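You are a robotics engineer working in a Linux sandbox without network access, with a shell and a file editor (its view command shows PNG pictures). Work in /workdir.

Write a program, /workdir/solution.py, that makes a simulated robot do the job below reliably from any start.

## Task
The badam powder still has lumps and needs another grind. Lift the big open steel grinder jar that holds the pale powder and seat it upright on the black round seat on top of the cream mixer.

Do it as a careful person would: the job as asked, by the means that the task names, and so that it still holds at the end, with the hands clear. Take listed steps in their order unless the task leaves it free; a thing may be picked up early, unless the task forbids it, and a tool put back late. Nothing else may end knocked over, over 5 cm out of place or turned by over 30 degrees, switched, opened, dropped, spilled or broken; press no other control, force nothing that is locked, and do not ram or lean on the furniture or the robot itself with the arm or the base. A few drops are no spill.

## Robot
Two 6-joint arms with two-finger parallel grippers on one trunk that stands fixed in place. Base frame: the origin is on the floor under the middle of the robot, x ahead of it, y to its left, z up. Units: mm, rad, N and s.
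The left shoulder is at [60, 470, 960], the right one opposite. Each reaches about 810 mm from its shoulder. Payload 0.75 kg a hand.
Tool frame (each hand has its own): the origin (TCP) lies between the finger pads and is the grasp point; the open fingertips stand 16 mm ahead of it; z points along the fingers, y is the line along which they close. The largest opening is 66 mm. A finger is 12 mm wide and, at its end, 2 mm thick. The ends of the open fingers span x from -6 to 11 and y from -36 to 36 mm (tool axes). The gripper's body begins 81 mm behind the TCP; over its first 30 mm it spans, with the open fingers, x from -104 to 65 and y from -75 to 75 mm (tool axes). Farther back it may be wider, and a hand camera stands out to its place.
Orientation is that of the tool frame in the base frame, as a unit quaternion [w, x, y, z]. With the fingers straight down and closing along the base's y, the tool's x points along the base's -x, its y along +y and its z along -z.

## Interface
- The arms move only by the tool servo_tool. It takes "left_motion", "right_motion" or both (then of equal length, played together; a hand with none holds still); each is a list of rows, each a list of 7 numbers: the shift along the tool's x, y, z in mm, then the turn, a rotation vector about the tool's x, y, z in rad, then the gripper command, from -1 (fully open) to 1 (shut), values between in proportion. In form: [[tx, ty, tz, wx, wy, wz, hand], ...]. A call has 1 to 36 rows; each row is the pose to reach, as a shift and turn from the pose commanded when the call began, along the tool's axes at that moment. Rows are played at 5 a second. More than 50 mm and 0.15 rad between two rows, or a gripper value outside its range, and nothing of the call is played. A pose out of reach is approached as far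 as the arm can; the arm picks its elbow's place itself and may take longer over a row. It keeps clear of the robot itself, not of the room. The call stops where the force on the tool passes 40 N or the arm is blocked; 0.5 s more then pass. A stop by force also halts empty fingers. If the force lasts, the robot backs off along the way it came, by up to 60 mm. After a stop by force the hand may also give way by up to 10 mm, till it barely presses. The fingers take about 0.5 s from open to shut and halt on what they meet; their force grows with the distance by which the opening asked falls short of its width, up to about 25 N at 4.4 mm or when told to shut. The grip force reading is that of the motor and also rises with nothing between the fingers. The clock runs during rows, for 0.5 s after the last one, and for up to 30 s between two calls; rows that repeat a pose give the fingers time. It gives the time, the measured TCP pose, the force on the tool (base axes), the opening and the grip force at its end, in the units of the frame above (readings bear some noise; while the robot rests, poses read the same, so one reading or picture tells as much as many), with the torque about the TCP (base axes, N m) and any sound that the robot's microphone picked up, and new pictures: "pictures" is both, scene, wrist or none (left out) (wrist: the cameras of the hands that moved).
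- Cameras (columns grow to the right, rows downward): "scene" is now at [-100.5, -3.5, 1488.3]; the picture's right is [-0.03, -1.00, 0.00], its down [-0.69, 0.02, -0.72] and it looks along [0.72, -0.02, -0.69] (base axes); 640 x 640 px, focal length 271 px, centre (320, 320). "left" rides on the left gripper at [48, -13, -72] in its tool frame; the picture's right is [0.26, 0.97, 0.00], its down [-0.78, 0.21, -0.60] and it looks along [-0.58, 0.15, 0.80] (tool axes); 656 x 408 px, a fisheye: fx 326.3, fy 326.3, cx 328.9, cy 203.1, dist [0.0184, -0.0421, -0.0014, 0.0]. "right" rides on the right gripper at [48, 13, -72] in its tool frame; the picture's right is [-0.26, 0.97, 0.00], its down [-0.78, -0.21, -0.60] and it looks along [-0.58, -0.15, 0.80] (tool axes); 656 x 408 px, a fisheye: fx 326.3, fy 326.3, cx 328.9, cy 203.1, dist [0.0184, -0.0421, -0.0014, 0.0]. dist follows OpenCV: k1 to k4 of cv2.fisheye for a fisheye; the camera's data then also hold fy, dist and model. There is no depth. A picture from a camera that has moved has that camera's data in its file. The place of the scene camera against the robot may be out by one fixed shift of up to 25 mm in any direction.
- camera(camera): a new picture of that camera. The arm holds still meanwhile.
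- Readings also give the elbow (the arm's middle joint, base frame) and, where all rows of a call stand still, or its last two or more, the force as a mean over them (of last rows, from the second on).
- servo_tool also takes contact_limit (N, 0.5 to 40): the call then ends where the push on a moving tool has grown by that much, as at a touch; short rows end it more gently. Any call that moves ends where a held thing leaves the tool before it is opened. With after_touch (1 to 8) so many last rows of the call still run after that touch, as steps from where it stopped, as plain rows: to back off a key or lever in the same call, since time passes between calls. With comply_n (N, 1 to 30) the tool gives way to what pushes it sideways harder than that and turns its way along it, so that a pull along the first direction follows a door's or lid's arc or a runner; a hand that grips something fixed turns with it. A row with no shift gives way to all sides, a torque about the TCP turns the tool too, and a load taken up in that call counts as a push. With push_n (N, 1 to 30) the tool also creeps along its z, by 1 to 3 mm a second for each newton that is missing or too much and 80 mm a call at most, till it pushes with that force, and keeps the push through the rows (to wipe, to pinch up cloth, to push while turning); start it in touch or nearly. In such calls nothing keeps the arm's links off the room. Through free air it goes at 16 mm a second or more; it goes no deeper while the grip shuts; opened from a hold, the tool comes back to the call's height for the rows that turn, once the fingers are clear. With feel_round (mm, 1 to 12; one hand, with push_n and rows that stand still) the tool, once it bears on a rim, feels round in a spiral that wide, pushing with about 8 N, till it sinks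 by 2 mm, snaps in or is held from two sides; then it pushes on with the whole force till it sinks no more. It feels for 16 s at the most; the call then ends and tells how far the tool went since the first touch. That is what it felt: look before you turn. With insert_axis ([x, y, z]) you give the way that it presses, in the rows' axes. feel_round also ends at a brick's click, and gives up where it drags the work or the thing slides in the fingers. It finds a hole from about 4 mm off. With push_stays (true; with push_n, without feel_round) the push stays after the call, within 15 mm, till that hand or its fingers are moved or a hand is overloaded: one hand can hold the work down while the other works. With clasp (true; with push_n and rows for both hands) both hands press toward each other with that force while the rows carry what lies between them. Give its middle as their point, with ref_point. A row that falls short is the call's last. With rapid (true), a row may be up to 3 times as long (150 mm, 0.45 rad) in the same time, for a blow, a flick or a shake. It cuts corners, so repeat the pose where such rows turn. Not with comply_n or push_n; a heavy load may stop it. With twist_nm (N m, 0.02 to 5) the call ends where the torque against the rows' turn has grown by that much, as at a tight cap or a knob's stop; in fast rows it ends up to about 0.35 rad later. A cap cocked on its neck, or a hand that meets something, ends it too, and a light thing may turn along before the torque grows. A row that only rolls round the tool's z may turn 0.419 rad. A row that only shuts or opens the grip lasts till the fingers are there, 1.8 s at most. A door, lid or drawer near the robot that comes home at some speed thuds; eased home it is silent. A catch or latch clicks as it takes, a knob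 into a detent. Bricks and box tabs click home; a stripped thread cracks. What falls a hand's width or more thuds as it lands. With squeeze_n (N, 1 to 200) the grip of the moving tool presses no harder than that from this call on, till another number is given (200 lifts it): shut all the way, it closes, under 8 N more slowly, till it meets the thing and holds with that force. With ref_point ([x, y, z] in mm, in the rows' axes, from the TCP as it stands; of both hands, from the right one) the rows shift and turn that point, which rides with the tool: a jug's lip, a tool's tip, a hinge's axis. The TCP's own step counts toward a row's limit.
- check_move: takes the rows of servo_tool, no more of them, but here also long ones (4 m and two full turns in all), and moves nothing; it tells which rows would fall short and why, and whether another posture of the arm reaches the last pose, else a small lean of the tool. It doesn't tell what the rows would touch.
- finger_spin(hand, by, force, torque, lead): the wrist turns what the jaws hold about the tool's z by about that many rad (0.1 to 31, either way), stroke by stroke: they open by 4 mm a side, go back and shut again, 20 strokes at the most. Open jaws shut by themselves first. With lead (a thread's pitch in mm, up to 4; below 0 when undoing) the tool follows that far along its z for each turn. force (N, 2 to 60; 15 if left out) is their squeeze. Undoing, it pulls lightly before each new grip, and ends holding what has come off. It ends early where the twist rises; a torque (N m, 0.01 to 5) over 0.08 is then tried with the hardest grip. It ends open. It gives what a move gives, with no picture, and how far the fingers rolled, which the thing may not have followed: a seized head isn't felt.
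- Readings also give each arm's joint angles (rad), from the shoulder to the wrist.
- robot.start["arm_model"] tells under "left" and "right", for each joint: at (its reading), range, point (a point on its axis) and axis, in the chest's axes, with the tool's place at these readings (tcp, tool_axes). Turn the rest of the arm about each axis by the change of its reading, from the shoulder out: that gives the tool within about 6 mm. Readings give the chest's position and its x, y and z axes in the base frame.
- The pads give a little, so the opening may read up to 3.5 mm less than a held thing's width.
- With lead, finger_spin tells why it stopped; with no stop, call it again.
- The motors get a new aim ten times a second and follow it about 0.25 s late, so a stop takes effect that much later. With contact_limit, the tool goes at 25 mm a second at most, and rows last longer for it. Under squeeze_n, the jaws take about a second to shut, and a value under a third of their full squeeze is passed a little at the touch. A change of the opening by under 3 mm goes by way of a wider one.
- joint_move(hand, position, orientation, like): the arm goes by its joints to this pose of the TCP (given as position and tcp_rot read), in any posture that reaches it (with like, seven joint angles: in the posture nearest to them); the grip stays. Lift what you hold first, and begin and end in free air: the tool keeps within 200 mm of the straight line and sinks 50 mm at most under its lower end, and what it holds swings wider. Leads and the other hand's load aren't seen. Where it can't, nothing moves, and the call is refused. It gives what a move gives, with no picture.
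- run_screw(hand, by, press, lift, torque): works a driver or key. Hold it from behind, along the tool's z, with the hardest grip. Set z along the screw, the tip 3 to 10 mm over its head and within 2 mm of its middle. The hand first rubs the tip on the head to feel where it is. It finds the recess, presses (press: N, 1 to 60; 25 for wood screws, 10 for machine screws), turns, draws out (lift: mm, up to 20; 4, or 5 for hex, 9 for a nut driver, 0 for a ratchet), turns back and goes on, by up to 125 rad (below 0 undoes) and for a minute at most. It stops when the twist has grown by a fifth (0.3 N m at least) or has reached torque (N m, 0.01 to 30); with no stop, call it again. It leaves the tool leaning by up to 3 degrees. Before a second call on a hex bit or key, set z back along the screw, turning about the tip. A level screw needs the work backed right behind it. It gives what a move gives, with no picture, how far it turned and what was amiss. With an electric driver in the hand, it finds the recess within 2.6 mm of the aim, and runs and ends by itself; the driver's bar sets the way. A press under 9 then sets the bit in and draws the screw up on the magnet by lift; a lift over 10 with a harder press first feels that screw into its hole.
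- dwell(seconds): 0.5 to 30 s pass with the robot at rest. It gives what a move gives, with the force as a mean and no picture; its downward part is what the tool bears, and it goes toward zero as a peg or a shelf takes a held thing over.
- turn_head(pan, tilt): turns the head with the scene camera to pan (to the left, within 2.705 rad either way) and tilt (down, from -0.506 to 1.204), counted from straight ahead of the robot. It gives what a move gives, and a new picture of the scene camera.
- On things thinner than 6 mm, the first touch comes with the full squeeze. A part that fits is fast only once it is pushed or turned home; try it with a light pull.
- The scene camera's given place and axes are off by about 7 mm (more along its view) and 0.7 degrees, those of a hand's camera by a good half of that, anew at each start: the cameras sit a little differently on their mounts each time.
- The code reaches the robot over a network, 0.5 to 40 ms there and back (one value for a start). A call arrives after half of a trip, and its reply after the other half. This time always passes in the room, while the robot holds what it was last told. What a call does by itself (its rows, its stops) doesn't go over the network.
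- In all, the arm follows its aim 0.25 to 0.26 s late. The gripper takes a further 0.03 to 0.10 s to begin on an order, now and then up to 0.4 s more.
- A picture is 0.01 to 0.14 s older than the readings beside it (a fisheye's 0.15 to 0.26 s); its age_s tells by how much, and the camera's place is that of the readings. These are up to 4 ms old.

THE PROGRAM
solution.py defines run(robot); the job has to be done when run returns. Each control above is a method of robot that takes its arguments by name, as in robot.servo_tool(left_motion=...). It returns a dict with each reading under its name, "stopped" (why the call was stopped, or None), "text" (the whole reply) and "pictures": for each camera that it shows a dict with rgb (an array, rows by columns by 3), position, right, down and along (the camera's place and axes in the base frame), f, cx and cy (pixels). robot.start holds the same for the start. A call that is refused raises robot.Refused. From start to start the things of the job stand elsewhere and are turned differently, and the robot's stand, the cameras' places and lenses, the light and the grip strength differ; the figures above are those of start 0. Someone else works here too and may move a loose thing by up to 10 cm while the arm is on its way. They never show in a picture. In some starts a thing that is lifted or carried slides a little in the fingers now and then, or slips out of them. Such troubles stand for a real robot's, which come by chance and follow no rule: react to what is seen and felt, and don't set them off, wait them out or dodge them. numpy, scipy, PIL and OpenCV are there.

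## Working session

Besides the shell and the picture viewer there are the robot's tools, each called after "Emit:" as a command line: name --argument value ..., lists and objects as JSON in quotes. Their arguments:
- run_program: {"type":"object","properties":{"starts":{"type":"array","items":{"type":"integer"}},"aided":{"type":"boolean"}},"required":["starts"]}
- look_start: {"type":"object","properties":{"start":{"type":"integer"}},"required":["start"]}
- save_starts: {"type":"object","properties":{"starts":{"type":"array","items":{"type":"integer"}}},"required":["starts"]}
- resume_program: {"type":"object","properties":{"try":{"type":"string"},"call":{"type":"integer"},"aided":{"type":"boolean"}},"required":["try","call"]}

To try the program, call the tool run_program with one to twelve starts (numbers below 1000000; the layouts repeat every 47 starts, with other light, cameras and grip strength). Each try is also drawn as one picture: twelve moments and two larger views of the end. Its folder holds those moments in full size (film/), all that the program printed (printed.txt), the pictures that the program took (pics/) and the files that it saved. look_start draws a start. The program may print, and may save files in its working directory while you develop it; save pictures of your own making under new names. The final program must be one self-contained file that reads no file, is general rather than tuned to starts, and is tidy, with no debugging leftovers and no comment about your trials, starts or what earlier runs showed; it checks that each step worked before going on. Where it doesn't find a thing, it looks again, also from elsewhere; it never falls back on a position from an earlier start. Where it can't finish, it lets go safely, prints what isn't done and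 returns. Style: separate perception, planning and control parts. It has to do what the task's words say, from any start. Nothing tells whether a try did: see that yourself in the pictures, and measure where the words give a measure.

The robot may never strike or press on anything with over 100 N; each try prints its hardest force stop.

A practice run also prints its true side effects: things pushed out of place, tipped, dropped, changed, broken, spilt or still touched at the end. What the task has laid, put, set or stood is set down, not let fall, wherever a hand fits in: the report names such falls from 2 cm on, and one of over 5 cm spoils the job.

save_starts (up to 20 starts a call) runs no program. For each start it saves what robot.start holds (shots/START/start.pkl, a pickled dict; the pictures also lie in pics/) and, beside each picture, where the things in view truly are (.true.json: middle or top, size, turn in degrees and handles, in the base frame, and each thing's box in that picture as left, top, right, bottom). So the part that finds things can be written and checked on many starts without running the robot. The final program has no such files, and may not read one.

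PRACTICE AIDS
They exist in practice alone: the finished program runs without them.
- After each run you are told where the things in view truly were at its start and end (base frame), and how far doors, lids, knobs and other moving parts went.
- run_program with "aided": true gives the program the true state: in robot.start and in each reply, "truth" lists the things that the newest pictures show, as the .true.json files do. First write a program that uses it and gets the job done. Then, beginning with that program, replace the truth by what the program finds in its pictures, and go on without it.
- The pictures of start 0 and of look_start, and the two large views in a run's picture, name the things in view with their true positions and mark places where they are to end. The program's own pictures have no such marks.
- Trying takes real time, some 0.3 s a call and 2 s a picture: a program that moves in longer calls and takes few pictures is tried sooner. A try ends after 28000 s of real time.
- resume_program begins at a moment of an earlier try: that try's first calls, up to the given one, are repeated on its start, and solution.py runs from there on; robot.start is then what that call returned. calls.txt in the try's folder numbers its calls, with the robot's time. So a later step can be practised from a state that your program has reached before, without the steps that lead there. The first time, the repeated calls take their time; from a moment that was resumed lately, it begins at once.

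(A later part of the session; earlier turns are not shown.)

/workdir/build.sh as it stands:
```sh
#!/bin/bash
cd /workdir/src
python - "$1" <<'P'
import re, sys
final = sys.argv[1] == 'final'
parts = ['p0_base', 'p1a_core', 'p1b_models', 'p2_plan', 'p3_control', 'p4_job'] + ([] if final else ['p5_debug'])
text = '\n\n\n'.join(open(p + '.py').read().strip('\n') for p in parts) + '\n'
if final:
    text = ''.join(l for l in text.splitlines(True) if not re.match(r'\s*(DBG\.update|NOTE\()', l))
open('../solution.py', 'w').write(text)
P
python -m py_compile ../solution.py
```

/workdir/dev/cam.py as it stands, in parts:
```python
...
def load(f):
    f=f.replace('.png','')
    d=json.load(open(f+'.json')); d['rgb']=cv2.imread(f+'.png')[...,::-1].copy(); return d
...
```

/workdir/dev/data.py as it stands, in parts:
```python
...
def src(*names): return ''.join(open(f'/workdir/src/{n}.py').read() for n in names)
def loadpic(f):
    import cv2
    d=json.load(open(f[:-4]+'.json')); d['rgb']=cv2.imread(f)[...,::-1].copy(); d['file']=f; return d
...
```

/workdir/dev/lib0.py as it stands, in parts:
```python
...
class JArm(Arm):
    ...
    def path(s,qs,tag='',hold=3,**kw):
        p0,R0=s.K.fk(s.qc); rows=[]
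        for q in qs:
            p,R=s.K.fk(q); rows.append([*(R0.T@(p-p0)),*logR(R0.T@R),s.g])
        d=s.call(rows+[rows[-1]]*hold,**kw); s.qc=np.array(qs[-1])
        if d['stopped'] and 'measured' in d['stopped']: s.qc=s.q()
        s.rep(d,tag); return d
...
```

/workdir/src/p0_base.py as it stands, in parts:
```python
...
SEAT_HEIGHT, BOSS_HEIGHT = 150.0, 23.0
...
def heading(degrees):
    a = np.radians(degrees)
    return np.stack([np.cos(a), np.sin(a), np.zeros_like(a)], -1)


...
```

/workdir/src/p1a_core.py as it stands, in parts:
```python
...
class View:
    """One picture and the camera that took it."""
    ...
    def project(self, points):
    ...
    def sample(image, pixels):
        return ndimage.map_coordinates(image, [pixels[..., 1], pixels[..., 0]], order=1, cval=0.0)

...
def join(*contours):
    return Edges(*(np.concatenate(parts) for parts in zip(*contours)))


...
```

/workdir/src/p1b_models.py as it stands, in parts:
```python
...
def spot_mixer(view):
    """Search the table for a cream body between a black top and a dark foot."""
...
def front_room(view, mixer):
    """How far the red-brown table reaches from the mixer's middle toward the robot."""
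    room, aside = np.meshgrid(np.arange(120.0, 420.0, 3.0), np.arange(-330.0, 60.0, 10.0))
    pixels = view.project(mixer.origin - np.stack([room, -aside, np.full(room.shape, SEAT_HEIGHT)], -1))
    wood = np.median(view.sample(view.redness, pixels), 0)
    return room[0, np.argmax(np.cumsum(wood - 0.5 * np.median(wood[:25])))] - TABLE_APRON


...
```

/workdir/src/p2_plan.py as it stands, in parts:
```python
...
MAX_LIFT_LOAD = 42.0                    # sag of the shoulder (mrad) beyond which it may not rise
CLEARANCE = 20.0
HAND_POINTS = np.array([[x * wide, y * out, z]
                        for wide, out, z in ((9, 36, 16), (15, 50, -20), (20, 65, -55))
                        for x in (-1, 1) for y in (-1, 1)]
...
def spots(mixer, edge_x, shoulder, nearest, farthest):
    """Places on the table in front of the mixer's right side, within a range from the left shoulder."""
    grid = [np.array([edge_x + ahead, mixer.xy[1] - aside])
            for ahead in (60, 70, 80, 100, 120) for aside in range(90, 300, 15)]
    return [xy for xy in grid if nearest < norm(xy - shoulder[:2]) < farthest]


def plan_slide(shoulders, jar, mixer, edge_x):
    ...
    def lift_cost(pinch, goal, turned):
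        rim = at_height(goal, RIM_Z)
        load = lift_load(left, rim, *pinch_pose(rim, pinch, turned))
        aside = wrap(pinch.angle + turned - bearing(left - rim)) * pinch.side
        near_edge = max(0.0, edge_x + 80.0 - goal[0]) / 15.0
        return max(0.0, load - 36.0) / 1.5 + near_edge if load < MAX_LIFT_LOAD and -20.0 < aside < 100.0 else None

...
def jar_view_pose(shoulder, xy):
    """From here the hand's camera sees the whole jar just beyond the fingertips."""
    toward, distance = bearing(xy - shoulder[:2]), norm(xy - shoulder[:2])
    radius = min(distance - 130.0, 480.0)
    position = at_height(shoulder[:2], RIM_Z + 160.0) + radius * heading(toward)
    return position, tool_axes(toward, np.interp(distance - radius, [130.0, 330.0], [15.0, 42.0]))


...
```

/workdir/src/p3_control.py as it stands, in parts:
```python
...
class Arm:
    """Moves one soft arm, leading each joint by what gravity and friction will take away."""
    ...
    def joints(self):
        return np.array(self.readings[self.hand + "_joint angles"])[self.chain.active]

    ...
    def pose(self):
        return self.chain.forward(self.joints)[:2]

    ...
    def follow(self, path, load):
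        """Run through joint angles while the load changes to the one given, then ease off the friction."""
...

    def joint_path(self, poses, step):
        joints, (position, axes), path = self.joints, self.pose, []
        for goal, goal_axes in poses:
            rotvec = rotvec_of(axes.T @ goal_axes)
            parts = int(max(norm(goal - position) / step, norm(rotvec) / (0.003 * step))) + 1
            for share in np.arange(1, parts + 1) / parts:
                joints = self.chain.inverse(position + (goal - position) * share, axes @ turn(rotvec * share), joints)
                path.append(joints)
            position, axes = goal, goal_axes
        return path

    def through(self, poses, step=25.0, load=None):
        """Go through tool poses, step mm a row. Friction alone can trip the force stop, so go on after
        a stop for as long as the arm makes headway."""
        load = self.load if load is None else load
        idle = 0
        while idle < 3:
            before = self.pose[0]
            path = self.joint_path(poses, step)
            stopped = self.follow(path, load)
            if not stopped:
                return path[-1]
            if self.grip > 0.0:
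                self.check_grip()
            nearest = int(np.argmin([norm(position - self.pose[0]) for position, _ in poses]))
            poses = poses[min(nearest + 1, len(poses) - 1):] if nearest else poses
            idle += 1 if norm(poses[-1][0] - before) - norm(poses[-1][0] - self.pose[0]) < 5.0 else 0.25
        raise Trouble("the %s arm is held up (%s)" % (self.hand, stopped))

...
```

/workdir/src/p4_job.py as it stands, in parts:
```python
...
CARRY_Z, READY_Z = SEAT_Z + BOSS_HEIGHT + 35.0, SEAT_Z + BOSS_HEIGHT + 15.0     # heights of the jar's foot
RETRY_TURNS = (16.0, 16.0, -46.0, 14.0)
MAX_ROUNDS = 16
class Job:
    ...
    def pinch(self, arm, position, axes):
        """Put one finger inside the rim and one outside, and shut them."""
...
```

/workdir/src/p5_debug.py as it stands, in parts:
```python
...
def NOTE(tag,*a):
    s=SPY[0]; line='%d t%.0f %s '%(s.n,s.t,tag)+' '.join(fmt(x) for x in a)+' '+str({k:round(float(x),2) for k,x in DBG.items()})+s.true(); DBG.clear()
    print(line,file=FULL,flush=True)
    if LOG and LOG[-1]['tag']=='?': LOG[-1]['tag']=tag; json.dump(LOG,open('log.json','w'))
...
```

View /workdir/runs/032_start21/film.png

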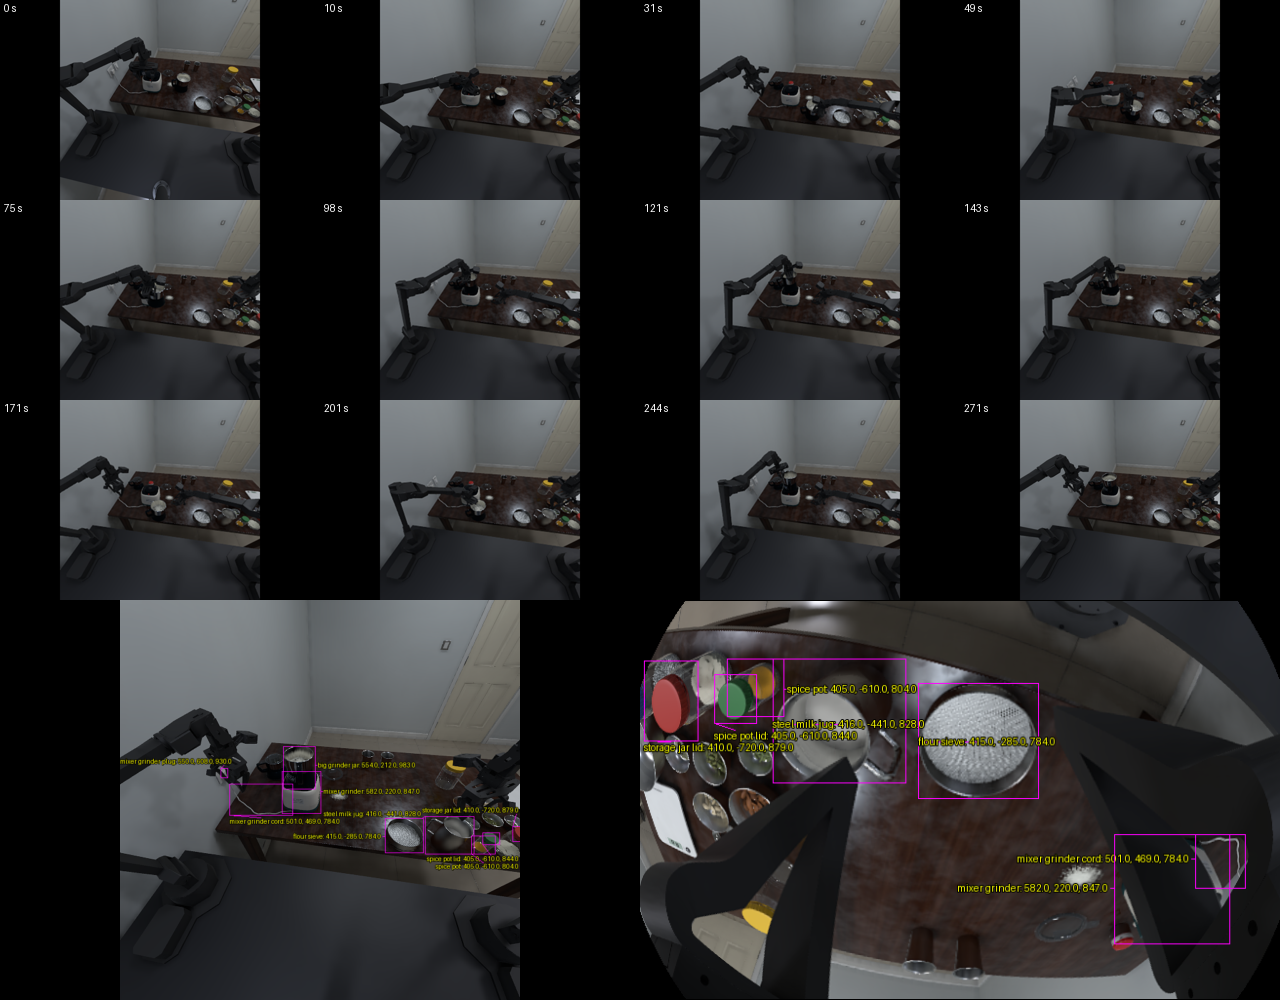

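```bash
cd /workdir && ls runs/033_start21/pics/*scene.png; python - <<'E'
from PIL import Image
import glob
fs=['046','048','052','055','057','062','065','067']
ims=[Image.open('/workdir/runs/032_start21/pics/%s_right.png'%f).convert('RGB').rotate(180).crop((180,60,480,400)) for f in fs]
W=Image.new('RGB',(1200,680))
for i,m in enumerate(ims): W.paste(m,((i%4)*300,(i//4)*340))
W.save('/workdir/dev/v21.png')
fs=sorted(glob.glob('/workdir/runs/033_start21/pics/*scene.png'))
W=Image.new('RGB',(1280,640))
W.paste(Image.open(fs[3]),(0,0)); W.paste(Image.open(fs[5]),(640,0)); W.save('/workdir/dev/v21b.png')
E
cat dev/data.py | head -60
```

```text
runs/033_start21/pics/000_scene.png
runs/033_start21/pics/004_scene.png
runs/033_start21/pics/007_scene.png
runs/033_start21/pics/023_scene.png
runs/033_start21/pics/026_scene.png
runs/033_start21/pics/053_scene.png
runs/033_start21/pics/056_scene.png
import glob,json,os,pickle,time
def src(*names): return ''.join(open(f'/workdir/src/{n}.py').read() for n in names)
def loadpic(f):
    import cv2
    d=json.load(open(f[:-4]+'.json')); d['rgb']=cv2.imread(f)[...,::-1].copy(); d['file']=f; return d
def items(runs,tags):
    out=[]
    for r in sorted(sum([glob.glob(f'/workdir/runs/{x}*') for x in runs],[])):
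        if not os.path.exists(r+'/log.json'): continue
        L=json.load(open(r+'/log.json')); fs=sorted(glob.glob(r+'/pics/*.png'))[3:]
        for l,f in zip(L,fs):
            assert l['camera'] in f
            if any(l['tag'].startswith(t) for t in tags): out.append(dict(dict(pin=False,fresh=True),**l,file=f,run=os.path.basename(r)))
    return out
def draw(view,pts,k=2,box=None,col=(0,255,0),im=None,text=None):
    import cv2,numpy as np
    H,W=view.grey.shape; box=box or (0,0,W,H)
    if im is None:
        im=(view.rgb[...,::-1]*255*(0.75+0.25*view.usable[...,None])).astype(np.uint8)[box[1]:box[3],box[0]:box[2]]
        im=cv2.resize(im,None,fx=k,fy=k,interpolation=cv2.INTER_CUBIC)
    for p in pts:
        if np.isfinite(p).all() and abs(p).max()<3000: cv2.circle(im,(int((p[0]-box[0]+.5)*k),int((p[1]-box[1]+.5)*k)),1,col,-1)
    if text: cv2.putText(im,text,(3,14),0,.5,(0,255,255),1)
    return im
def sheet(ims,n,out='/workdir/v/a.png'):
    import cv2,numpy as np
    ims=list(ims)
    while len(ims)%n: ims.append(ims[0]*0)
    cv2.imwrite(out,np.vstack([np.hstack(ims[k:k+n]) for k in range(0,len(ims),n)]))
def jarbody(it):
    import numpy as np
    from scipy.spatial.transform import Rotation
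    T=it['T']; t=T['big grinder jar']; c=np.array(t['centre']); A=[[86,0,29]]; B=[np.array(t['handles'][0])-c]
    if it['pin']: A.append([64,0,70]); B.append(np.array(T['big grinder jar lid pin']['centre'])-c)
    else: A.append([0,0,10]); B.append([0,0,10])
    R=Rotation.align_vectors(B,A)[0].as_matrix()
    return c-R@[26.5,0,73],R
def seat(it):
    import numpy as np
    c=it['T']['mixer grinder']['centre']; return np.array([c[0]-2,c[1],910.])
def shots(cam='scene'):
    out=[]
    for n in range(20):
        f=f'/workdir/shots/{n}/pics/000_{cam}.png'; T=json.load(open(f[:-4]+'.true.json'))
        T=T['things'] if isinstance(T,dict) and 'things' in T else T
        out.append(dict(file=f,run=f'shot{n}',tag='start',camera=cam,T={t['name']:t for t in T},pin=False,fresh=True))
    return out
DBG={}
```

View /workdir/dev/v21.png

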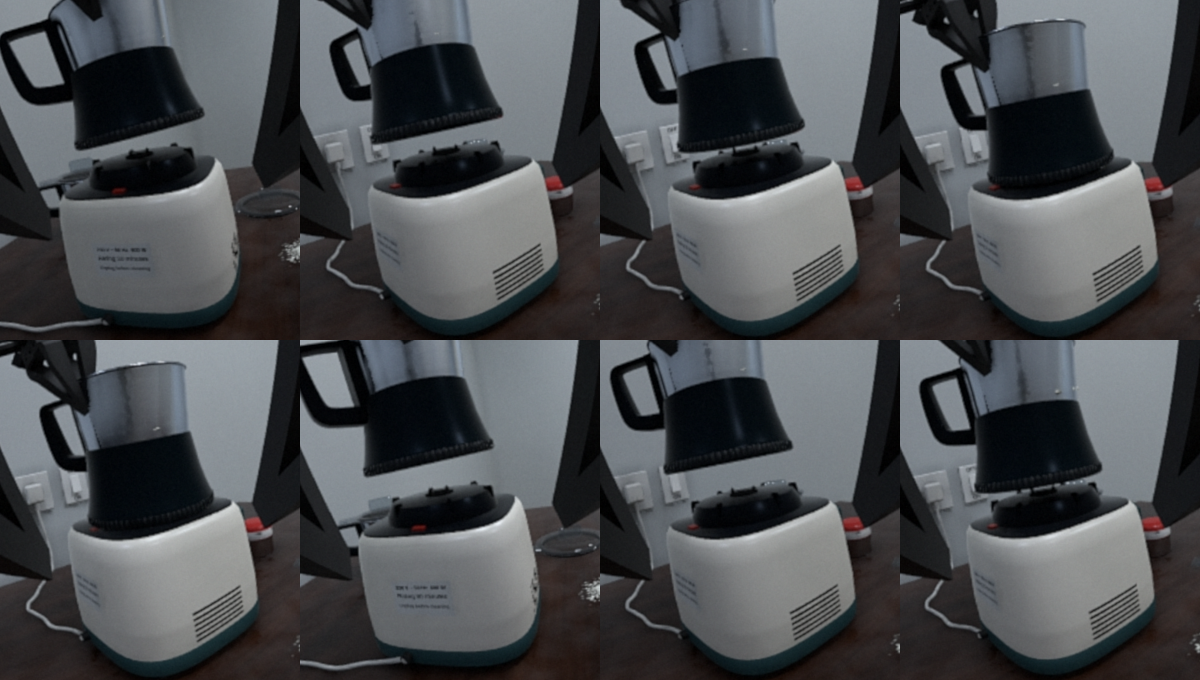

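View /workdir/dev/v21b.png

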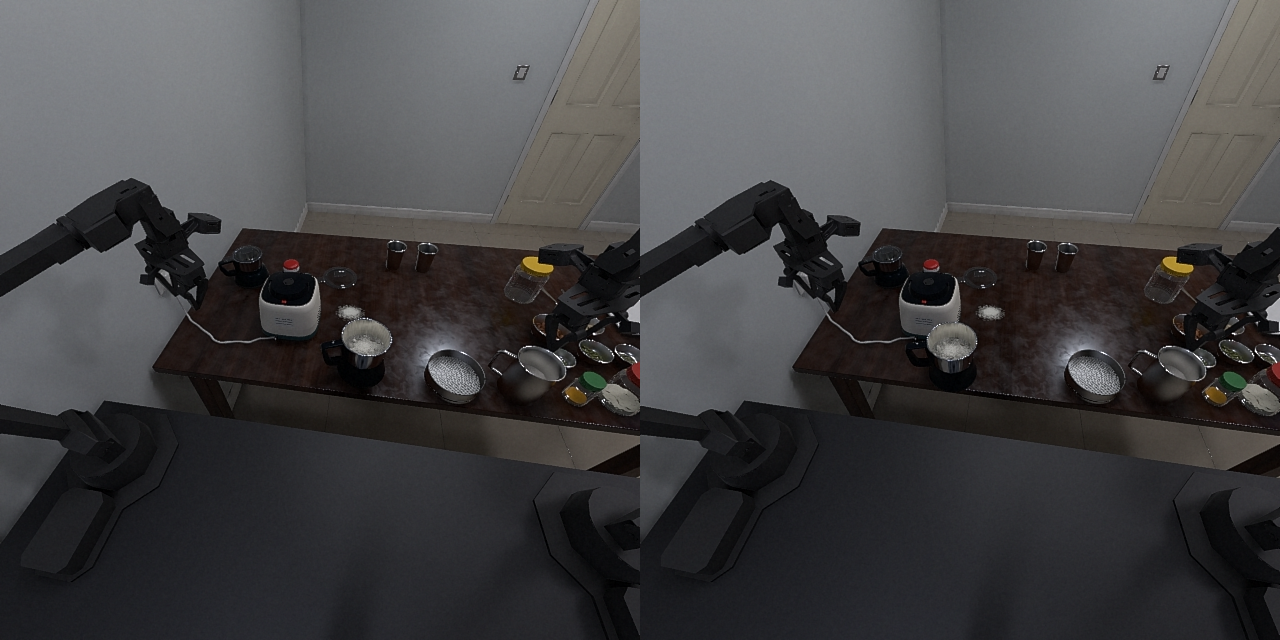

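```bash
cd /workdir && cat > dev/c20.py <<'E'
import sys; sys.path.insert(0,'/workdir/dev')
from data import *
exec(src('p0_base','p1a_core','p1b_models'))
import pickle
fs=[]
for r in sorted(glob.glob('/workdir/runs/03[0-3]*')+glob.glob('/workdir/runs/028*')):
    sc=sorted(glob.glob(r+'/pics/*scene.png'))[1:]
    fs+=sc[0:6:2]
print(len(fs))
out=[]
for f in fs:
    v=View(loadpic(f))
    try: m=spot_mixer(v)
    except Trouble: continue
    room, aside = np.meshgrid(np.arange(120.0, 420.0, 3.0), np.arange(-330.0, 210.0, 10.0))
    px = v.project(m.origin - np.stack([room, -aside, np.full(room.shape, SEAT_HEIGHT)], -1))
    out.append((f,v.sample(v.redness,px),v.sample(v.grey,px),front_room(v,m)))
pickle.dump(out,open('/workdir/dev/rooms.pkl','wb'))
E
timeout 500 python dev/c20.py; python - <<'E'
import pickle,numpy as np
D=pickle.load(open('/workdir/dev/rooms.pkl','rb')); room=np.arange(120.0,420.0,3.0)
print('old',np.array([d[3] for d in D]).astype(int))
for q in (50,70,80):
  for th in (0.5,0.65):
    r=[]
    for f,R,G,o in D:
        w=np.percentile(R,q,0); r.append(room[np.argmax(np.cumsum(w-th*np.median(w[:25])))]-15)
    r=np.array(r); print(q,th,np.percentile(r,[0,5,50,95,100]))
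W=np.array([np.percentile(R,70,0)/np.median(np.percentile(R,70,0)[:25]) for f,R,G,o in D])
np.set_printoptions(precision=2,suppress=True,linewidth=200)
for p in (0,50,100): print(np.percentile(W,p,0)[::4])
E
python - <<'E'
import glob,re,numpy as np
wrap=lambda d:(d+180)%360-180
for d in sorted(glob.glob('/workdir/runs/0[23]*/full.txt')):
    if d<'/workdir/runs/028': continue
    h=None; done=False
    for l in open(d):
        if ' located ' in l:
            n=[float(x) for x in re.findall(r'-?\d+\.?\d*',l.split('located')[1])]; h=n[2]; mx=n[3:5]; my=n[5]; ty=float(re.search(r'yaw (-?\d+)',l).group(1))
        if ' plan ' in l:
            n=[float(x) for x in re.findall(r'-?\d+\.?\d*',l.split('plan')[1])]; ang,side=n[:2]
        if ' jar Body' in l and not done:
            T=[float(x) for x in re.search(r'\| T\w* \[([^\]]*)\]',l).group(1).split()]
            if T[0]>500 and T[2]<955:
                y=float(re.search(r'yaw (-?\d+)',l).group(1))
                pred=h-ang+np.degrees(np.arctan2(470-mx[1],60-mx[0]))+32*side
                print(d[14:26],'side',side,'handle err %.0f'%wrap(h-ty),'resid %.0f'%wrap(y-pred),'mixer yaw',my,'true',y,y%30); done=True
E
```

```text
69
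old [249 249 249 252 252 249 249 249 249 249 252 252 246 249 252 252 246 252
 249 249 249 246 246 255 249 249 249 249 249 249 255 249 249 252 252 255
 246 246 243 249 252 252 252 249 252 252 249 252 351 252 252 243 249 249
 246 252 249 249 252 252 255 255 249 252 249 252 354 249 249]
50 0.5 [243. 246. 249. 252. 255.]
50 0.65 [240.  244.2 249.  252.  252. ]
70 0.5 [243. 246. 249. 255. 255.]
70 0.65 [240.  243.  249.  253.8 255. ]
80 0.5 [243. 246. 252. 255. 255.]
80 0.65 [240. 243. 249. 255. 255.]
[ 0.74  0.86  0.95  0.94  0.88  0.92  0.96  0.91  0.84  0.79  0.77  0.88  0.25 -0.19 -0.21 -0.19 -0.2  -0.25 -0.28 -0.28 -0.29 -0.44 -0.7  -0.72 -0.74]
[ 0.99  1.    1.01  1.    1.    0.98  1.04  1.02  0.93  0.86  0.87  1.02  0.73  0.24  0.25  0.26  0.27  0.14  0.18  0.22  0.2  -0.02 -0.09 -0.09 -0.09]
[1.3  1.12 1.16 1.07 1.09 1.08 1.16 1.17 1.17 1.11 1.08 1.3  1.78 0.4  0.42 0.4  0.41 0.43 0.47 0.49 0.49 0.33 0.17 0.15 0.17]
028_start10/ side -1.0 handle err 1 resid -9 mixer yaw 0.1 true 6.0 6.0
028_start12/ side 1.0 handle err 2 resid -1 mixer yaw 1.1 true -18.0 12.0
028_start13/ side -1.0 handle err -5 resid -4 mixer yaw 0.3 true -153.0 27.0
028_start18/ side -1.0 handle err -3 resid -4 mixer yaw 0.6 true -162.0 18.0
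028_start19/ side 1.0 handle err 1 resid 1 mixer yaw 1.9 true -8.0 22.0
028_start4/f side -1.0 handle err -2 resid 7 mixer yaw 0.6 true -138.0 12.0
028_start7/f side -1.0 handle err -6 resid 2 mixer yaw 0.5 true -122.0 28.0
028_start9/f side 1.0 handle err 1 resid 4 mixer yaw -0.8 true 125.0 5.0
029_start0/f side -1.0 handle err 1 resid -13 mixer yaw 0.1 true -38.0 22.0
029_start11/ side -1.0 handle err -1 resid 1 mixer yaw -0.2 true -54.0 6.0
029_start16/ side 1.0 handle err 0 resid 1 mixer yaw -0.0 true 91.0 1.0
029_start7/f side -1.0 handle err -6 resid 3 mixer yaw 0.3 true -121.0 29.0
030_start15/ side -1.0 handle err 7 resid -12 mixer yaw 0.9 true -97.0 23.0
030_start48/ side -1.0 handle err 0 resid -1 mixer yaw -0.7 true -168.0 12.0
030_start50/ side -1.0 handle err 2 resid -6 mixer yaw 1.5 true -141.0 9.0
030_start53/ side 1.0 handle err 2 resid -1 mixer yaw -0.7 true 87.0 27.0
030_start54/ side -1.0 handle err 1 resid -1 mixer yaw 0.1 true -119.0 1.0
030_start55/ side -1.0 handle err 1 resid -0 mixer yaw 0.1 true -105.0 15.0
030_start61/ side 1.0 handle err 2 resid 1 mixer yaw -0.4 true 103.0 13.0
030_start7/f side -1.0 handle err -6 resid 2 mixer yaw 0.5 true -122.0 28.0
031_start100 side 1.0 handle err 2 resid 10 mixer yaw 0.1 true 98.0 8.0
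031_start102 side -1.0 handle err 4 resid -10 mixer yaw 0.4 true -105.0 15.0
031_start104 side -1.0 handle err 0 resid 1 mixer yaw 0.4 true 15.0 15.0
031_start105 side -1.0 handle err -1 resid -8 mixer yaw 0.5 true -64.0 26.0
031_start106 side 1.0 handle err 2 resid 7 mixer yaw 0.8 true -5.0 25.0
031_start107 side -1.0 handle err 2 resid 1 mixer yaw -0.9 true -152.0 28.0
031_start110 side 1.0 handle err 2 resid -4 mixer yaw 0.5 true 73.0 13.0
031_start111 side 1.0 handle err 1 resid 10 mixer yaw 2.5 true 45.0 15.0
031_start112 side -1.0 handle err -5 resid -4 mixer yaw 0.1 true -156.0 24.0
031_start94/ side -1.0 handle err 1 resid -9 mixer yaw 0.5 true -34.0 26.0
031_start96/ side 1.0 handle err -4 resid 9 mixer yaw -0.4 true -90.0 0.0
031_start99/ side 1.0 handle err 1 resid 6 mixer yaw -0.0 true -70.0 20.0
033_start21/ side 1.0 handle err -3 resid -1 mixer yaw 0.4 true 117.0 27.0
033_start27/ side -1.0 handle err -4 resid 6 mixer yaw 0.4 true -146.0 4.0
```

```bash
cd /workdir && mkdir -p dev/v1 && cp src/p*.py dev/v1/ && python - <<'E'
def sub(f,a,b):
    s=open(f).read(); assert s.count(a)==1,(f,a,s.count(a)); open(f,'w').write(s.replace(a,b))
f='/workdir/src/p1b_models.py'
sub(f,'np.arange(-330.0, 60.0, 10.0))','np.arange(-330.0, 210.0, 10.0))')
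sub(f,'wood = np.median(view.sample(view.redness, pixels), 0)','wood = np.percentile(view.sample(view.redness, pixels), 70, axis=0)')
sub(f,'np.cumsum(wood - 0.5 * np.median(wood[:25]))','np.cumsum(wood - 0.65 * np.median(wood[:25]))')
f='/workdir/src/p2_plan.py'
sub(f,'''CLEARANCE = 20.0
''','''CLEARANCE = 20.0
SWING = 70.0                            # how far toward the pinch a jar would land that slips off its rim
''')
sub(f,'for ahead in (60, 70, 80, 100, 120) for aside in range(90, 300, 15)]','for ahead in range(60, 131, 10) for aside in range(90, 300, 15)]')
sub(f,'''        near_edge = max(0.0, edge_x + 80.0 - goal[0]) / 15.0
''','''        landing_x = goal[0] + SWING * min(0.0, heading(pinch.angle + turned)[0])
        near_edge = max(0.0, edge_x + 100.0 - landing_x) / 12.0
''')
sub(f,'''    radius = min(distance - 130.0, 480.0)
''','''    radius = np.clip(distance - 130.0, 250.0, 480.0)
''')
sub(f,'np.interp(distance - radius, [130.0, 330.0], [15.0, 42.0])','np.interp(distance - radius, [50.0, 130.0, 330.0], [-5.0, 15.0, 42.0])')
f='/workdir/src/p3_control.py'
sub(f,'''    def joint_path(self, poses, step):
''','''    def follow_in_turns(self, path, load):
        """The same with the shoulder and the other joints moving in turns, whichever raises the tool first.
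        Their friction then does not add up in the force reading."""
        shoulder = np.arange(6) == 1
        for goal in path:
            for moving in (shoulder, ~shoulder) if goal[1] < self.joints[1] else (~shoulder, shoulder):
                stopped = self.follow(np.linspace(self.joints, np.where(moving, goal, self.joints), 4)[1:], load)
                if stopped:
                    return stopped
        return None

    def joint_path(self, poses, step):
''')
sub(f,'''        idle = 0
        while idle < 3:
            before = self.pose[0]
            path = self.joint_path(poses, step)
            stopped = self.follow(path, load)
            if not stopped:
                return path[-1]
''','''        idle, stopped = 0, None
        while idle < 3:
            before = self.pose[0]
            path = self.joint_path(poses, step)
            if stopped and load:
                stopped = self.follow_in_turns(path[:6], load) or (path[6:] and self.follow(path[6:], load))
            else:
                stopped = self.follow(path, load)
            if not stopped:
                return path[-1]
''')
f='/workdir/src/p4_job.py'
sub(f,'RETRY_TURNS = (16.0, 16.0, -46.0, 14.0)','RETRY_TURNS = (15.0, -23.0, 15.0, -22.0, 15.0)')
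E
cat > dev/c21.py <<'E'
import sys,time,numpy as np
def load(d):
    g={'DBG':{}}; exec(''.join(open(f'/workdir/{d}/{n}.py').read() for n in ('p0_base','p2_plan')),g); return g
sh={'left':np.array([60.,470,960]),'right':np.array([60.,-470,960])}
for d in ('dev/v1','src'):
    g=load(d); rng=np.random.default_rng(0); R=[]; t=time.time()
    for i in range(60):
        m=g['Mixer'](np.array([rng.choice([530.,580]),rng.choice([220.,270])]),0.); e=m.xy[0]-250
        xy=np.array([rng.uniform(e+70,e+160),rng.uniform(-30,60)]); jar=g['Jar'](xy,rng.uniform(-180,180))
        if g['jar_gap'](m,xy,np.array(jar.handle))<10: continue
        s=g['plan_slide'](sh,jar,m,e)
        if not s.carry: R.append([np.nan]*7); continue
        a=s.pinch.angle+s.turns[-1]; rim=g['at_height'](s.path[-1],904.5)
        ld=g['lift_load'](sh['left'],rim,*g['pinch_pose'](rim,s.pinch,s.turns[-1]))
        R.append([s.path[-1][0]-e,s.path[-1][0]-e+70*np.cos(np.radians(a)),ld,abs(s.turns[-1]),a%360,g['jar_gap'](m,s.path[-1],np.array(jar.handle+s.turns[-1])),abs(g['seating_turn'](sh['left'],m,s))])
    R=np.array(R); print(d,len(R),np.isnan(R[:,0]).sum(),'t',(time.time()-t)/60); print('room landing load turn angle gap seatturn'); print(np.nanpercentile(R,[0,25,50,75,100],axis=0).round())
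E
timeout 560 python dev/c21.py
```

```text
dev/v1 55 0 t 0.15801972548166912
room landing load turn angle gap seatturn
[[ 60. -10.  35.   0.  73.  25.   2.]
 [ 60.  -2.  36.   0.  91.  29.  19.]
 [ 60.  53.  37.   0.  99.  34.  28.]
 [ 60.  60.  39.   0. 166.  39.  32.]
 [ 70.  90.  42.  60. 198.  48.  52.]]
src 55 0 t 0.21850388844807941
room landing load turn angle gap seatturn
[[ 60. -10.  35.   0.  51.  20.   4.]
 [ 60.  61.  36.   0.  84.  29.  33.]
 [ 60.  66.  37.   0.  86.  34.  37.]
 [ 65.  73.  39.  15.  90.  39.  42.]
 [ 70. 104.  42.  60. 192.  56.  71.]]
```

```bash
cd /workdir && cat > dev/c22.py <<'E'
import sys,time,numpy as np
def load(d):
    g={'DBG':{}}; exec(''.join(open(f'/workdir/{d}/{n}.py').read() for n in ('p0_base','p2_plan')),g); return g
sh={'left':np.array([60.,470,960]),'right':np.array([60.,-470,960])}
g=load('src')
for mx,jx in (((580,220),(420,10)),((530,270),(440,30))):
  m=g['Mixer'](np.array(mx,float),0.); e=m.xy[0]-250
  for h in range(0,360,15):
    jar=g['Jar'](np.array(jx,float),g['wrap'](h)); s=g['plan_slide'](sh,jar,m,e)
    a=s.pinch.angle+s.turns[-1]; rim=g['at_height'](s.path[-1],904.5)
    ld=g['lift_load'](sh['left'],rim,*g['pinch_pose'](rim,s.pinch,s.turns[-1]))
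    print(mx,'h',h,s.carry,'pinch %.0f side %d turn %.0f end angle %.0f'%(s.pinch.angle,s.pinch.side,s.turns[-1],a),s.path[-1]-[e,0],'load %.0f seatturn %.0f'%(ld,g['seating_turn'](sh['left'],m,s)))
E
python dev/c22.py
```

```text
(580, 220) h 0 True pinch 98 side -1 turn -15 end angle 83 [ 60. 100.] load 42 seatturn 39
(580, 220) h 15 True pinch 118 side -1 turn -30 end angle 88 [ 60. 100.] load 42 seatturn 34
(580, 220) h 30 True pinch 118 side -1 turn -45 end angle 73 [ 60. 100.] load 42 seatturn 49
(580, 220) h 45 True pinch 118 side -1 turn -60 end angle 58 [ 60. 115.] load 42 seatturn 64
(580, 220) h 60 True pinch 108 side -1 turn 0 end angle 108 [ 60. 100.] load 42 seatturn 14
(580, 220) h 75 True pinch 28 side -1 turn 60 end angle 88 [ 60. 115.] load 40 seatturn 34
(580, 220) h 90 True pinch 38 side -1 turn 45 end angle 83 [ 60. 115.] load 40 seatturn 39
(580, 220) h 105 True pinch 48 side -1 turn 30 end angle 78 [ 60. 130.] load 39 seatturn 44
(580, 220) h 120 True pinch 58 side -1 turn 15 end angle 73 [ 60. 130.] load 40 seatturn 49
(580, 220) h 135 True pinch 68 side -1 turn 0 end angle 68 [ 60. 130.] load 40 seatturn 54
(580, 220) h 150 True pinch 78 side -1 turn 0 end angle 78 [ 60. 130.] load 39 seatturn 44
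(580, 220) h 165 True pinch 88 side -1 turn 0 end angle 88 [ 60. 130.] load 39 seatturn 34
(580, 220) h 180 True pinch 88 side -1 turn 0 end angle 88 [ 60. 130.] load 39 seatturn 34
(580, 220) h 195 True pinch 88 side -1 turn 0 end angle 88 [ 60. 130.] load 39 seatturn 34
(580, 220) h 210 True pinch 88 side -1 turn 0 end angle 88 [ 60. 130.] load 39 seatturn 34
(580, 220) h 225 True pinch 88 side -1 turn 0 end angle 88 [ 60. 130.] load 39 seatturn 34
(580, 220) h 240 True pinch 88 side -1 turn 0 end angle 88 [ 60. 130.] load 39 seatturn 34
(580, 220) h 255 True pinch 88 side -1 turn 0 end angle 88 [ 60. 130.] load 39 seatturn 34
(580, 220) h 270 True pinch 88 side -1 turn 0 end angle 88 [ 60. 130.] load 39 seatturn 34
(580, 220) h 285 True pinch 88 side -1 turn 0 end angle 88 [ 60. 130.] load 39 seatturn 34
(580, 220) h 300 True pinch 88 side -1 turn 0 end angle 88 [ 60. 130.] load 39 seatturn 34
(580, 220) h 315 True pinch 88 side -1 turn 0 end angle 88 [ 60. 130.] load 39 seatturn 34
(580, 220) h 330 True pinch 88 side -1 turn 0 end angle 88 [ 60. 130.] load 39 seatturn 34
(580, 220) h 345 True pinch 88 side -1 turn 0 end angle 88 [ 60. 100.] load 42 seatturn 34
(530, 270) h 0 True pinch 81 side -1 turn 0 end angle 81 [ 80. 120.] load 38 seatturn 44
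(530, 270) h 15 True pinch 101 side -1 turn -15 end angle 86 [ 80. 120.] load 38 seatturn 39
(530, 270) h 30 True pinch 111 side -1 turn -30 end angle 81 [ 80. 120.] load 38 seatturn 44
(530, 270) h 45 True pinch 121 side -1 turn -45 end angle 76 [ 80. 120.] load 38 seatturn 49
(530, 270) h 60 True pinch 121 side -1 turn -60 end angle 61 [ 80. 135.] load 38 seatturn 64
(530, 270) h 75 True pinch 121 side -1 turn 0 end angle 121 [ 80. 150.] load 36 seatturn 4
(530, 270) h 90 True pinch 31 side -1 turn 30 end angle 61 [ 70. 105.] load 39 seatturn 64
(530, 270) h 105 True pinch 51 side -1 turn 30 end angle 81 [ 60. 120.] load 36 seatturn 44
(530, 270) h 120 True pinch 71 side -1 turn 15 end angle 86 [ 70. 135.] load 36 seatturn 39
(530, 270) h 135 True pinch 71 side -1 turn 15 end angle 86 [ 70. 135.] load 36 seatturn 39
(530, 270) h 150 True pinch 81 side -1 turn 0 end angle 81 [ 70. 135.] load 36 seatturn 44
(530, 270) h 165 True pinch 81 side -1 turn 0 end angle 81 [ 70. 135.] load 36 seatturn 44
(530, 270) h 180 True pinch 81 side -1 turn 0 end angle 81 [ 70. 135.] load 36 seatturn 44
(530, 270) h 195 True pinch 81 side -1 turn 0 end angle 81 [ 70. 135.] load 36 seatturn 44
(530, 270) h 210 True pinch 81 side -1 turn 0 end angle 81 [ 70. 135.] load 36 seatturn 44
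(530, 270) h 225 True pinch 81 side -1 turn 0 end angle 81 [ 70. 135.] load 36 seatturn 44
(530, 270) h 240 True pinch 81 side -1 turn 0 end angle 81 [ 70. 135.] load 36 seatturn 44
(530, 270) h 255 True pinch 81 side -1 turn 0 end angle 81 [ 70. 135.] load 36 seatturn 44
(530, 270) h 270 True pinch 81 side -1 turn 0 end angle 81 [ 70. 135.] load 36 seatturn 44
(530, 270) h 285 True pinch 81 side -1 turn 0 end angle 81 [ 70. 135.] load 36 seatturn 44
(530, 270) h 300 True pinch 81 side -1 turn 0 end angle 81 [ 70. 135.] load 36 seatturn 44
(530, 270) h 315 True pinch 81 side -1 turn 0 end angle 81 [ 70. 135.] load 36 seatturn 44
(530, 270) h 330 True pinch 81 side -1 turn 0 end angle 81 [ 70. 135.] load 36 seatturn 44
(530, 270) h 345 True pinch 81 side -1 turn 0 end angle 81 [ 70. 135.] load 36 seatturn 44
```

```bash
cd /workdir && cat >> src/p5_debug.py <<'E'
FORCE=3
if FORCE:
    _lo=Job.lower
    def _lower(self):
        ok=_lo(self); NOTE('lower',ok)
        return ok and self.retries>=FORCE
    Job.lower=_lower
_fit=Arm.follow_in_turns
def _turns(self,path,load):
    NOTE('in turns',len(path)); r=_fit(self,path,load); NOTE('turns done',bool(r)); return r
Arm.follow_in_turns=_turns
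E
./build.sh
```

```text
(no output)
```

Emit:
run_program --starts '[21,110,94]' --aided true

```text
start 21: the program ran to its end; ended at 422 s after 208 calls; force stops 16, the hardest at 40 N; side effects: none; picture: runs/034_start21/film.png
truly, at the start (base frame, mm): big grinder jar middle [598.0, -60.0, 833.0], turned 118.0 degrees; mixer jar seat top [580.0, 220.0, 910.0], turned 90.0 degrees; storage jar lid middle [410.0, -720.0, 879.0], turned 95.0 degrees; spice pot lid middle [405.0, -610.0, 844.0], turned 90.0 degrees; storage jar lid middle [415.0, -850.0, 879.0], turned 105.0 degrees; storage jar middle [410.0, -720.0, 821.0], turned 95.0 degrees; mixer seat pin middle [512.0, 220.0, 910.0], slid to -0.0 (shut 0.0, open 3.0); spice pot middle [405.0, -610.0, 804.0], turned 90.0 degrees; mixer motor coupler middle [580.0, 220.0, 932.0], turned to -0.0 degrees (shut 0.0, open 360.0); storage jar middle [415.0, -850.0, 821.0], turned 105.0 degrees; steel milk jug middle [416.0, -441.0, 828.0], turned -120.0 degrees; cardamom bowl middle [525.0, -615.0, 774.0], turned 90.0 degrees; pistachio bowl middle [560.0, -720.0, 777.0], turned 90.0 degrees; mixer grinder middle [582.0, 220.0, 847.0], turned 90.0 degrees; husk bowl middle [565.0, -825.0, 774.0], turned 90.0 degrees; almond bowl middle [635.0, -620.0, 783.0], turned 90.0 degrees
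truly, at the end (base frame, mm): big grinder jar middle [562.0, 199.0, 983.0], turned -131.0 degrees; big grinder jar lid pin middle [519.0, 152.0, 1053.0], slid to -0.0 (shut 0.0, open 3.0); steel milk jug middle [416.0, -441.0, 828.0], turned -120.0 degrees; mixer seat pin middle [512.0, 220.0, 907.0], slid to 3.0 (shut 0.0, open 3.0); flour sieve middle [415.0, -285.0, 784.0], turned 90.0 degrees; mixer motor coupler middle [580.0, 220.0, 932.0], turned to -7.7 degrees (shut 0.0, open 360.0); spice pot lid middle [405.0, -610.0, 844.0], turned 90.0 degrees; mixer grinder plug middle [550.0, 608.0, 930.0], turned 0.0 degrees; mixer grinder cord middle [501.0, 469.0, 784.0]; spice pot middle [405.0, -610.0, 804.0], turned 90.0 degrees; mixer grinder middle [582.0, 220.0, 847.0], turned 90.0 degrees; storage jar lid middle [410.0, -720.0, 879.0], turned 95.0 degrees
truly, parts that move: mixer seat pin slides from 0 (shut) to 3 (open) mm: -0 at the start, -0 to 3 on the way, 3 at the end; mixer motor coupler turns from 0 (shut) to 360 (open) degrees: -0 at the start, -7.7 to -0 on the way, -7.7 at the end; mixer speed dial turns from 0 (shut) to 120 (open) degrees: 0 at the start, 0 to 0 on the way, 0 at the end; big grinder jar lid pin slides from 0 (shut) to 3 (open) mm: -0 at the start, -0 to -0 on the way, -0 at the end; dial turns from 0 (shut) to 355 (open) degrees: 0 at the start, 0 to 0 on the way, 0 at the end; socket switch turns from -9 (shut) to 9 (open) degrees: 9 at the start, 9 to 9 on the way, 9 at the end
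Starting over: the left arm is held up (stopped in row 3 (left hand): the force on the tool passed its limit at 40 N (the readings are from after the stop); the commanded pose is now the measured one).
Starting over: the left arm is held up (stopped in row 7 (left hand): the force on the tool passed its limit at 40 N (the readings are from after the stop); the commanded pose is now the measured one).
The jar is seated on the mixer.

start 110: the program ran to its end; ended at 186 s after 88 calls; force stops 0; side effects: none; picture: runs/034_start110/film.png
truly, at the start (base frame, mm): big grinder jar middle [611.0, -29.0, 833.0], turned 73.0 degrees; mixer jar seat top [580.0, 270.0, 910.0], turned 90.0 degrees; mixer motor coupler middle [580.0, 270.0, 932.0], turned to -0.0 degrees (shut 0.0, open 360.0); flour sieve middle [415.0, -235.0, 784.0], turned 90.0 degrees; mixer grinder middle [582.0, 270.0, 847.0], turned 90.0 degrees
truly, at the end (base frame, mm): big grinder jar middle [589.0, 295.0, 983.0], turned 72.0 degrees; steel milk jug middle [416.0, -391.0, 828.0], turned -120.0 degrees; mixer motor coupler middle [580.0, 270.0, 932.0], turned to 0.0 degrees (shut 0.0, open 360.0); spice pot lid middle [405.0, -560.0, 844.0], turned 90.0 degrees; flour sieve middle [415.0, -235.0, 784.0], turned 90.0 degrees; spice pot middle [405.0, -560.0, 804.0], turned 90.0 degrees; mixer grinder middle [582.0, 270.0, 847.0], turned 90.0 degrees; storage jar lid middle [410.0, -670.0, 879.0], turned 95.0 degrees; mixer grinder cord middle [501.0, 519.0, 784.0]; mixer grinder plug middle [550.0, 658.0, 930.0], turned 0.0 degrees
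truly, parts that move: mixer motor coupler turns from 0 (shut) to 360 (open) degrees: -0 at the start, -0 to -0 on the way, 0 at the end; mixer seat pin slides from 0 (shut) to 3 (open) mm: -0 at the start, -0 to -0 on the way, -0 at the end; dial turns from 0 (shut) to 355 (open) degrees: 0 at the start, 0 to 0 on the way, 0 at the end; socket switch turns from -9 (shut) to 9 (open) degrees: 9 at the start, 9 to 9 on the way, 9 at the end
The jar is seated on the mixer.

start 94: the program ran to its end; ended at 567 s after 275 calls; force stops 15, the hardest at 40 N; side effects: none; picture: runs/034_start94/film.png
truly, at the start (base frame, mm): big grinder jar middle [484.0, -57.0, 833.0], turned -60.0 degrees; mixer jar seat top [580.0, 220.0, 910.0], turned 90.0 degrees; mixer seat pin middle [512.0, 220.0, 910.0], slid to -0.0 (shut 0.0, open 3.0); mixer motor coupler middle [580.0, 220.0, 932.0], turned to -0.0 degrees (shut 0.0, open 360.0); mixer grinder middle [582.0, 220.0, 847.0], turned 90.0 degrees; flour sieve middle [415.0, -285.0, 784.0], turned 90.0 degrees
truly, at the end (base frame, mm): big grinder jar middle [586.0, 245.0, 983.0], turned 82.0 degrees; steel milk jug middle [416.0, -441.0, 828.0], turned -120.0 degrees; mixer seat pin middle [512.0, 220.0, 907.0], slid to 3.0 (shut 0.0, open 3.0); flour sieve middle [415.0, -285.0, 784.0], turned 90.0 degrees; mixer motor coupler middle [580.0, 220.0, 932.0], turned to -1.9 degrees (shut 0.0, open 360.0); spice pot lid middle [405.0, -610.0, 844.0], turned 90.0 degrees; mixer grinder plug middle [550.0, 608.0, 930.0], turned 0.0 degrees; spice pot middle [405.0, -610.0, 804.0], turned 90.0 degrees; mixer grinder cord middle [501.0, 468.0, 784.0]; mixer grinder middle [582.0,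 220.0, 847.0], turned 90.0 degrees; storage jar lid middle [410.0, -720.0, 879.0], turned 95.0 degrees
truly, parts that move: mixer seat pin slides from 0 (shut) to 3 (open) mm: -0 at the start, -0 to 3 on the way, 3 at the end; mixer motor coupler turns from 0 (shut) to 360 (open) degrees: -0 at the start, -6.2 to -0 on the way, -1.9 at the end; big grinder jar lid pin slides from 0 (shut) to 3 (open) mm: -0 at the start, -0 to -0 on the way, -0 at the end; socket switch turns from -9 (shut) to 9 (open) degrees: 9 at the start, 9 to 9 on the way, 9 at the end
Starting over: the left arm is held up (stopped in row 7 (left hand): the force on the tool passed its limit at 40 N (the readings are from after the stop); the commanded pose is now the measured one).
Starting over: the left arm is held up (stopped in row 4 (left hand): the force on the tool passed its limit at 40 N (the readings are from after the stop); the commanded pose is now the measured one).
Starting over: the left arm is held up (stopped in row 5 (left hand): the force on the tool passed its limit at 40 N (the readings are from after the stop); the commanded pose is now the measured one).
The jar is seated on the mixer.
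```

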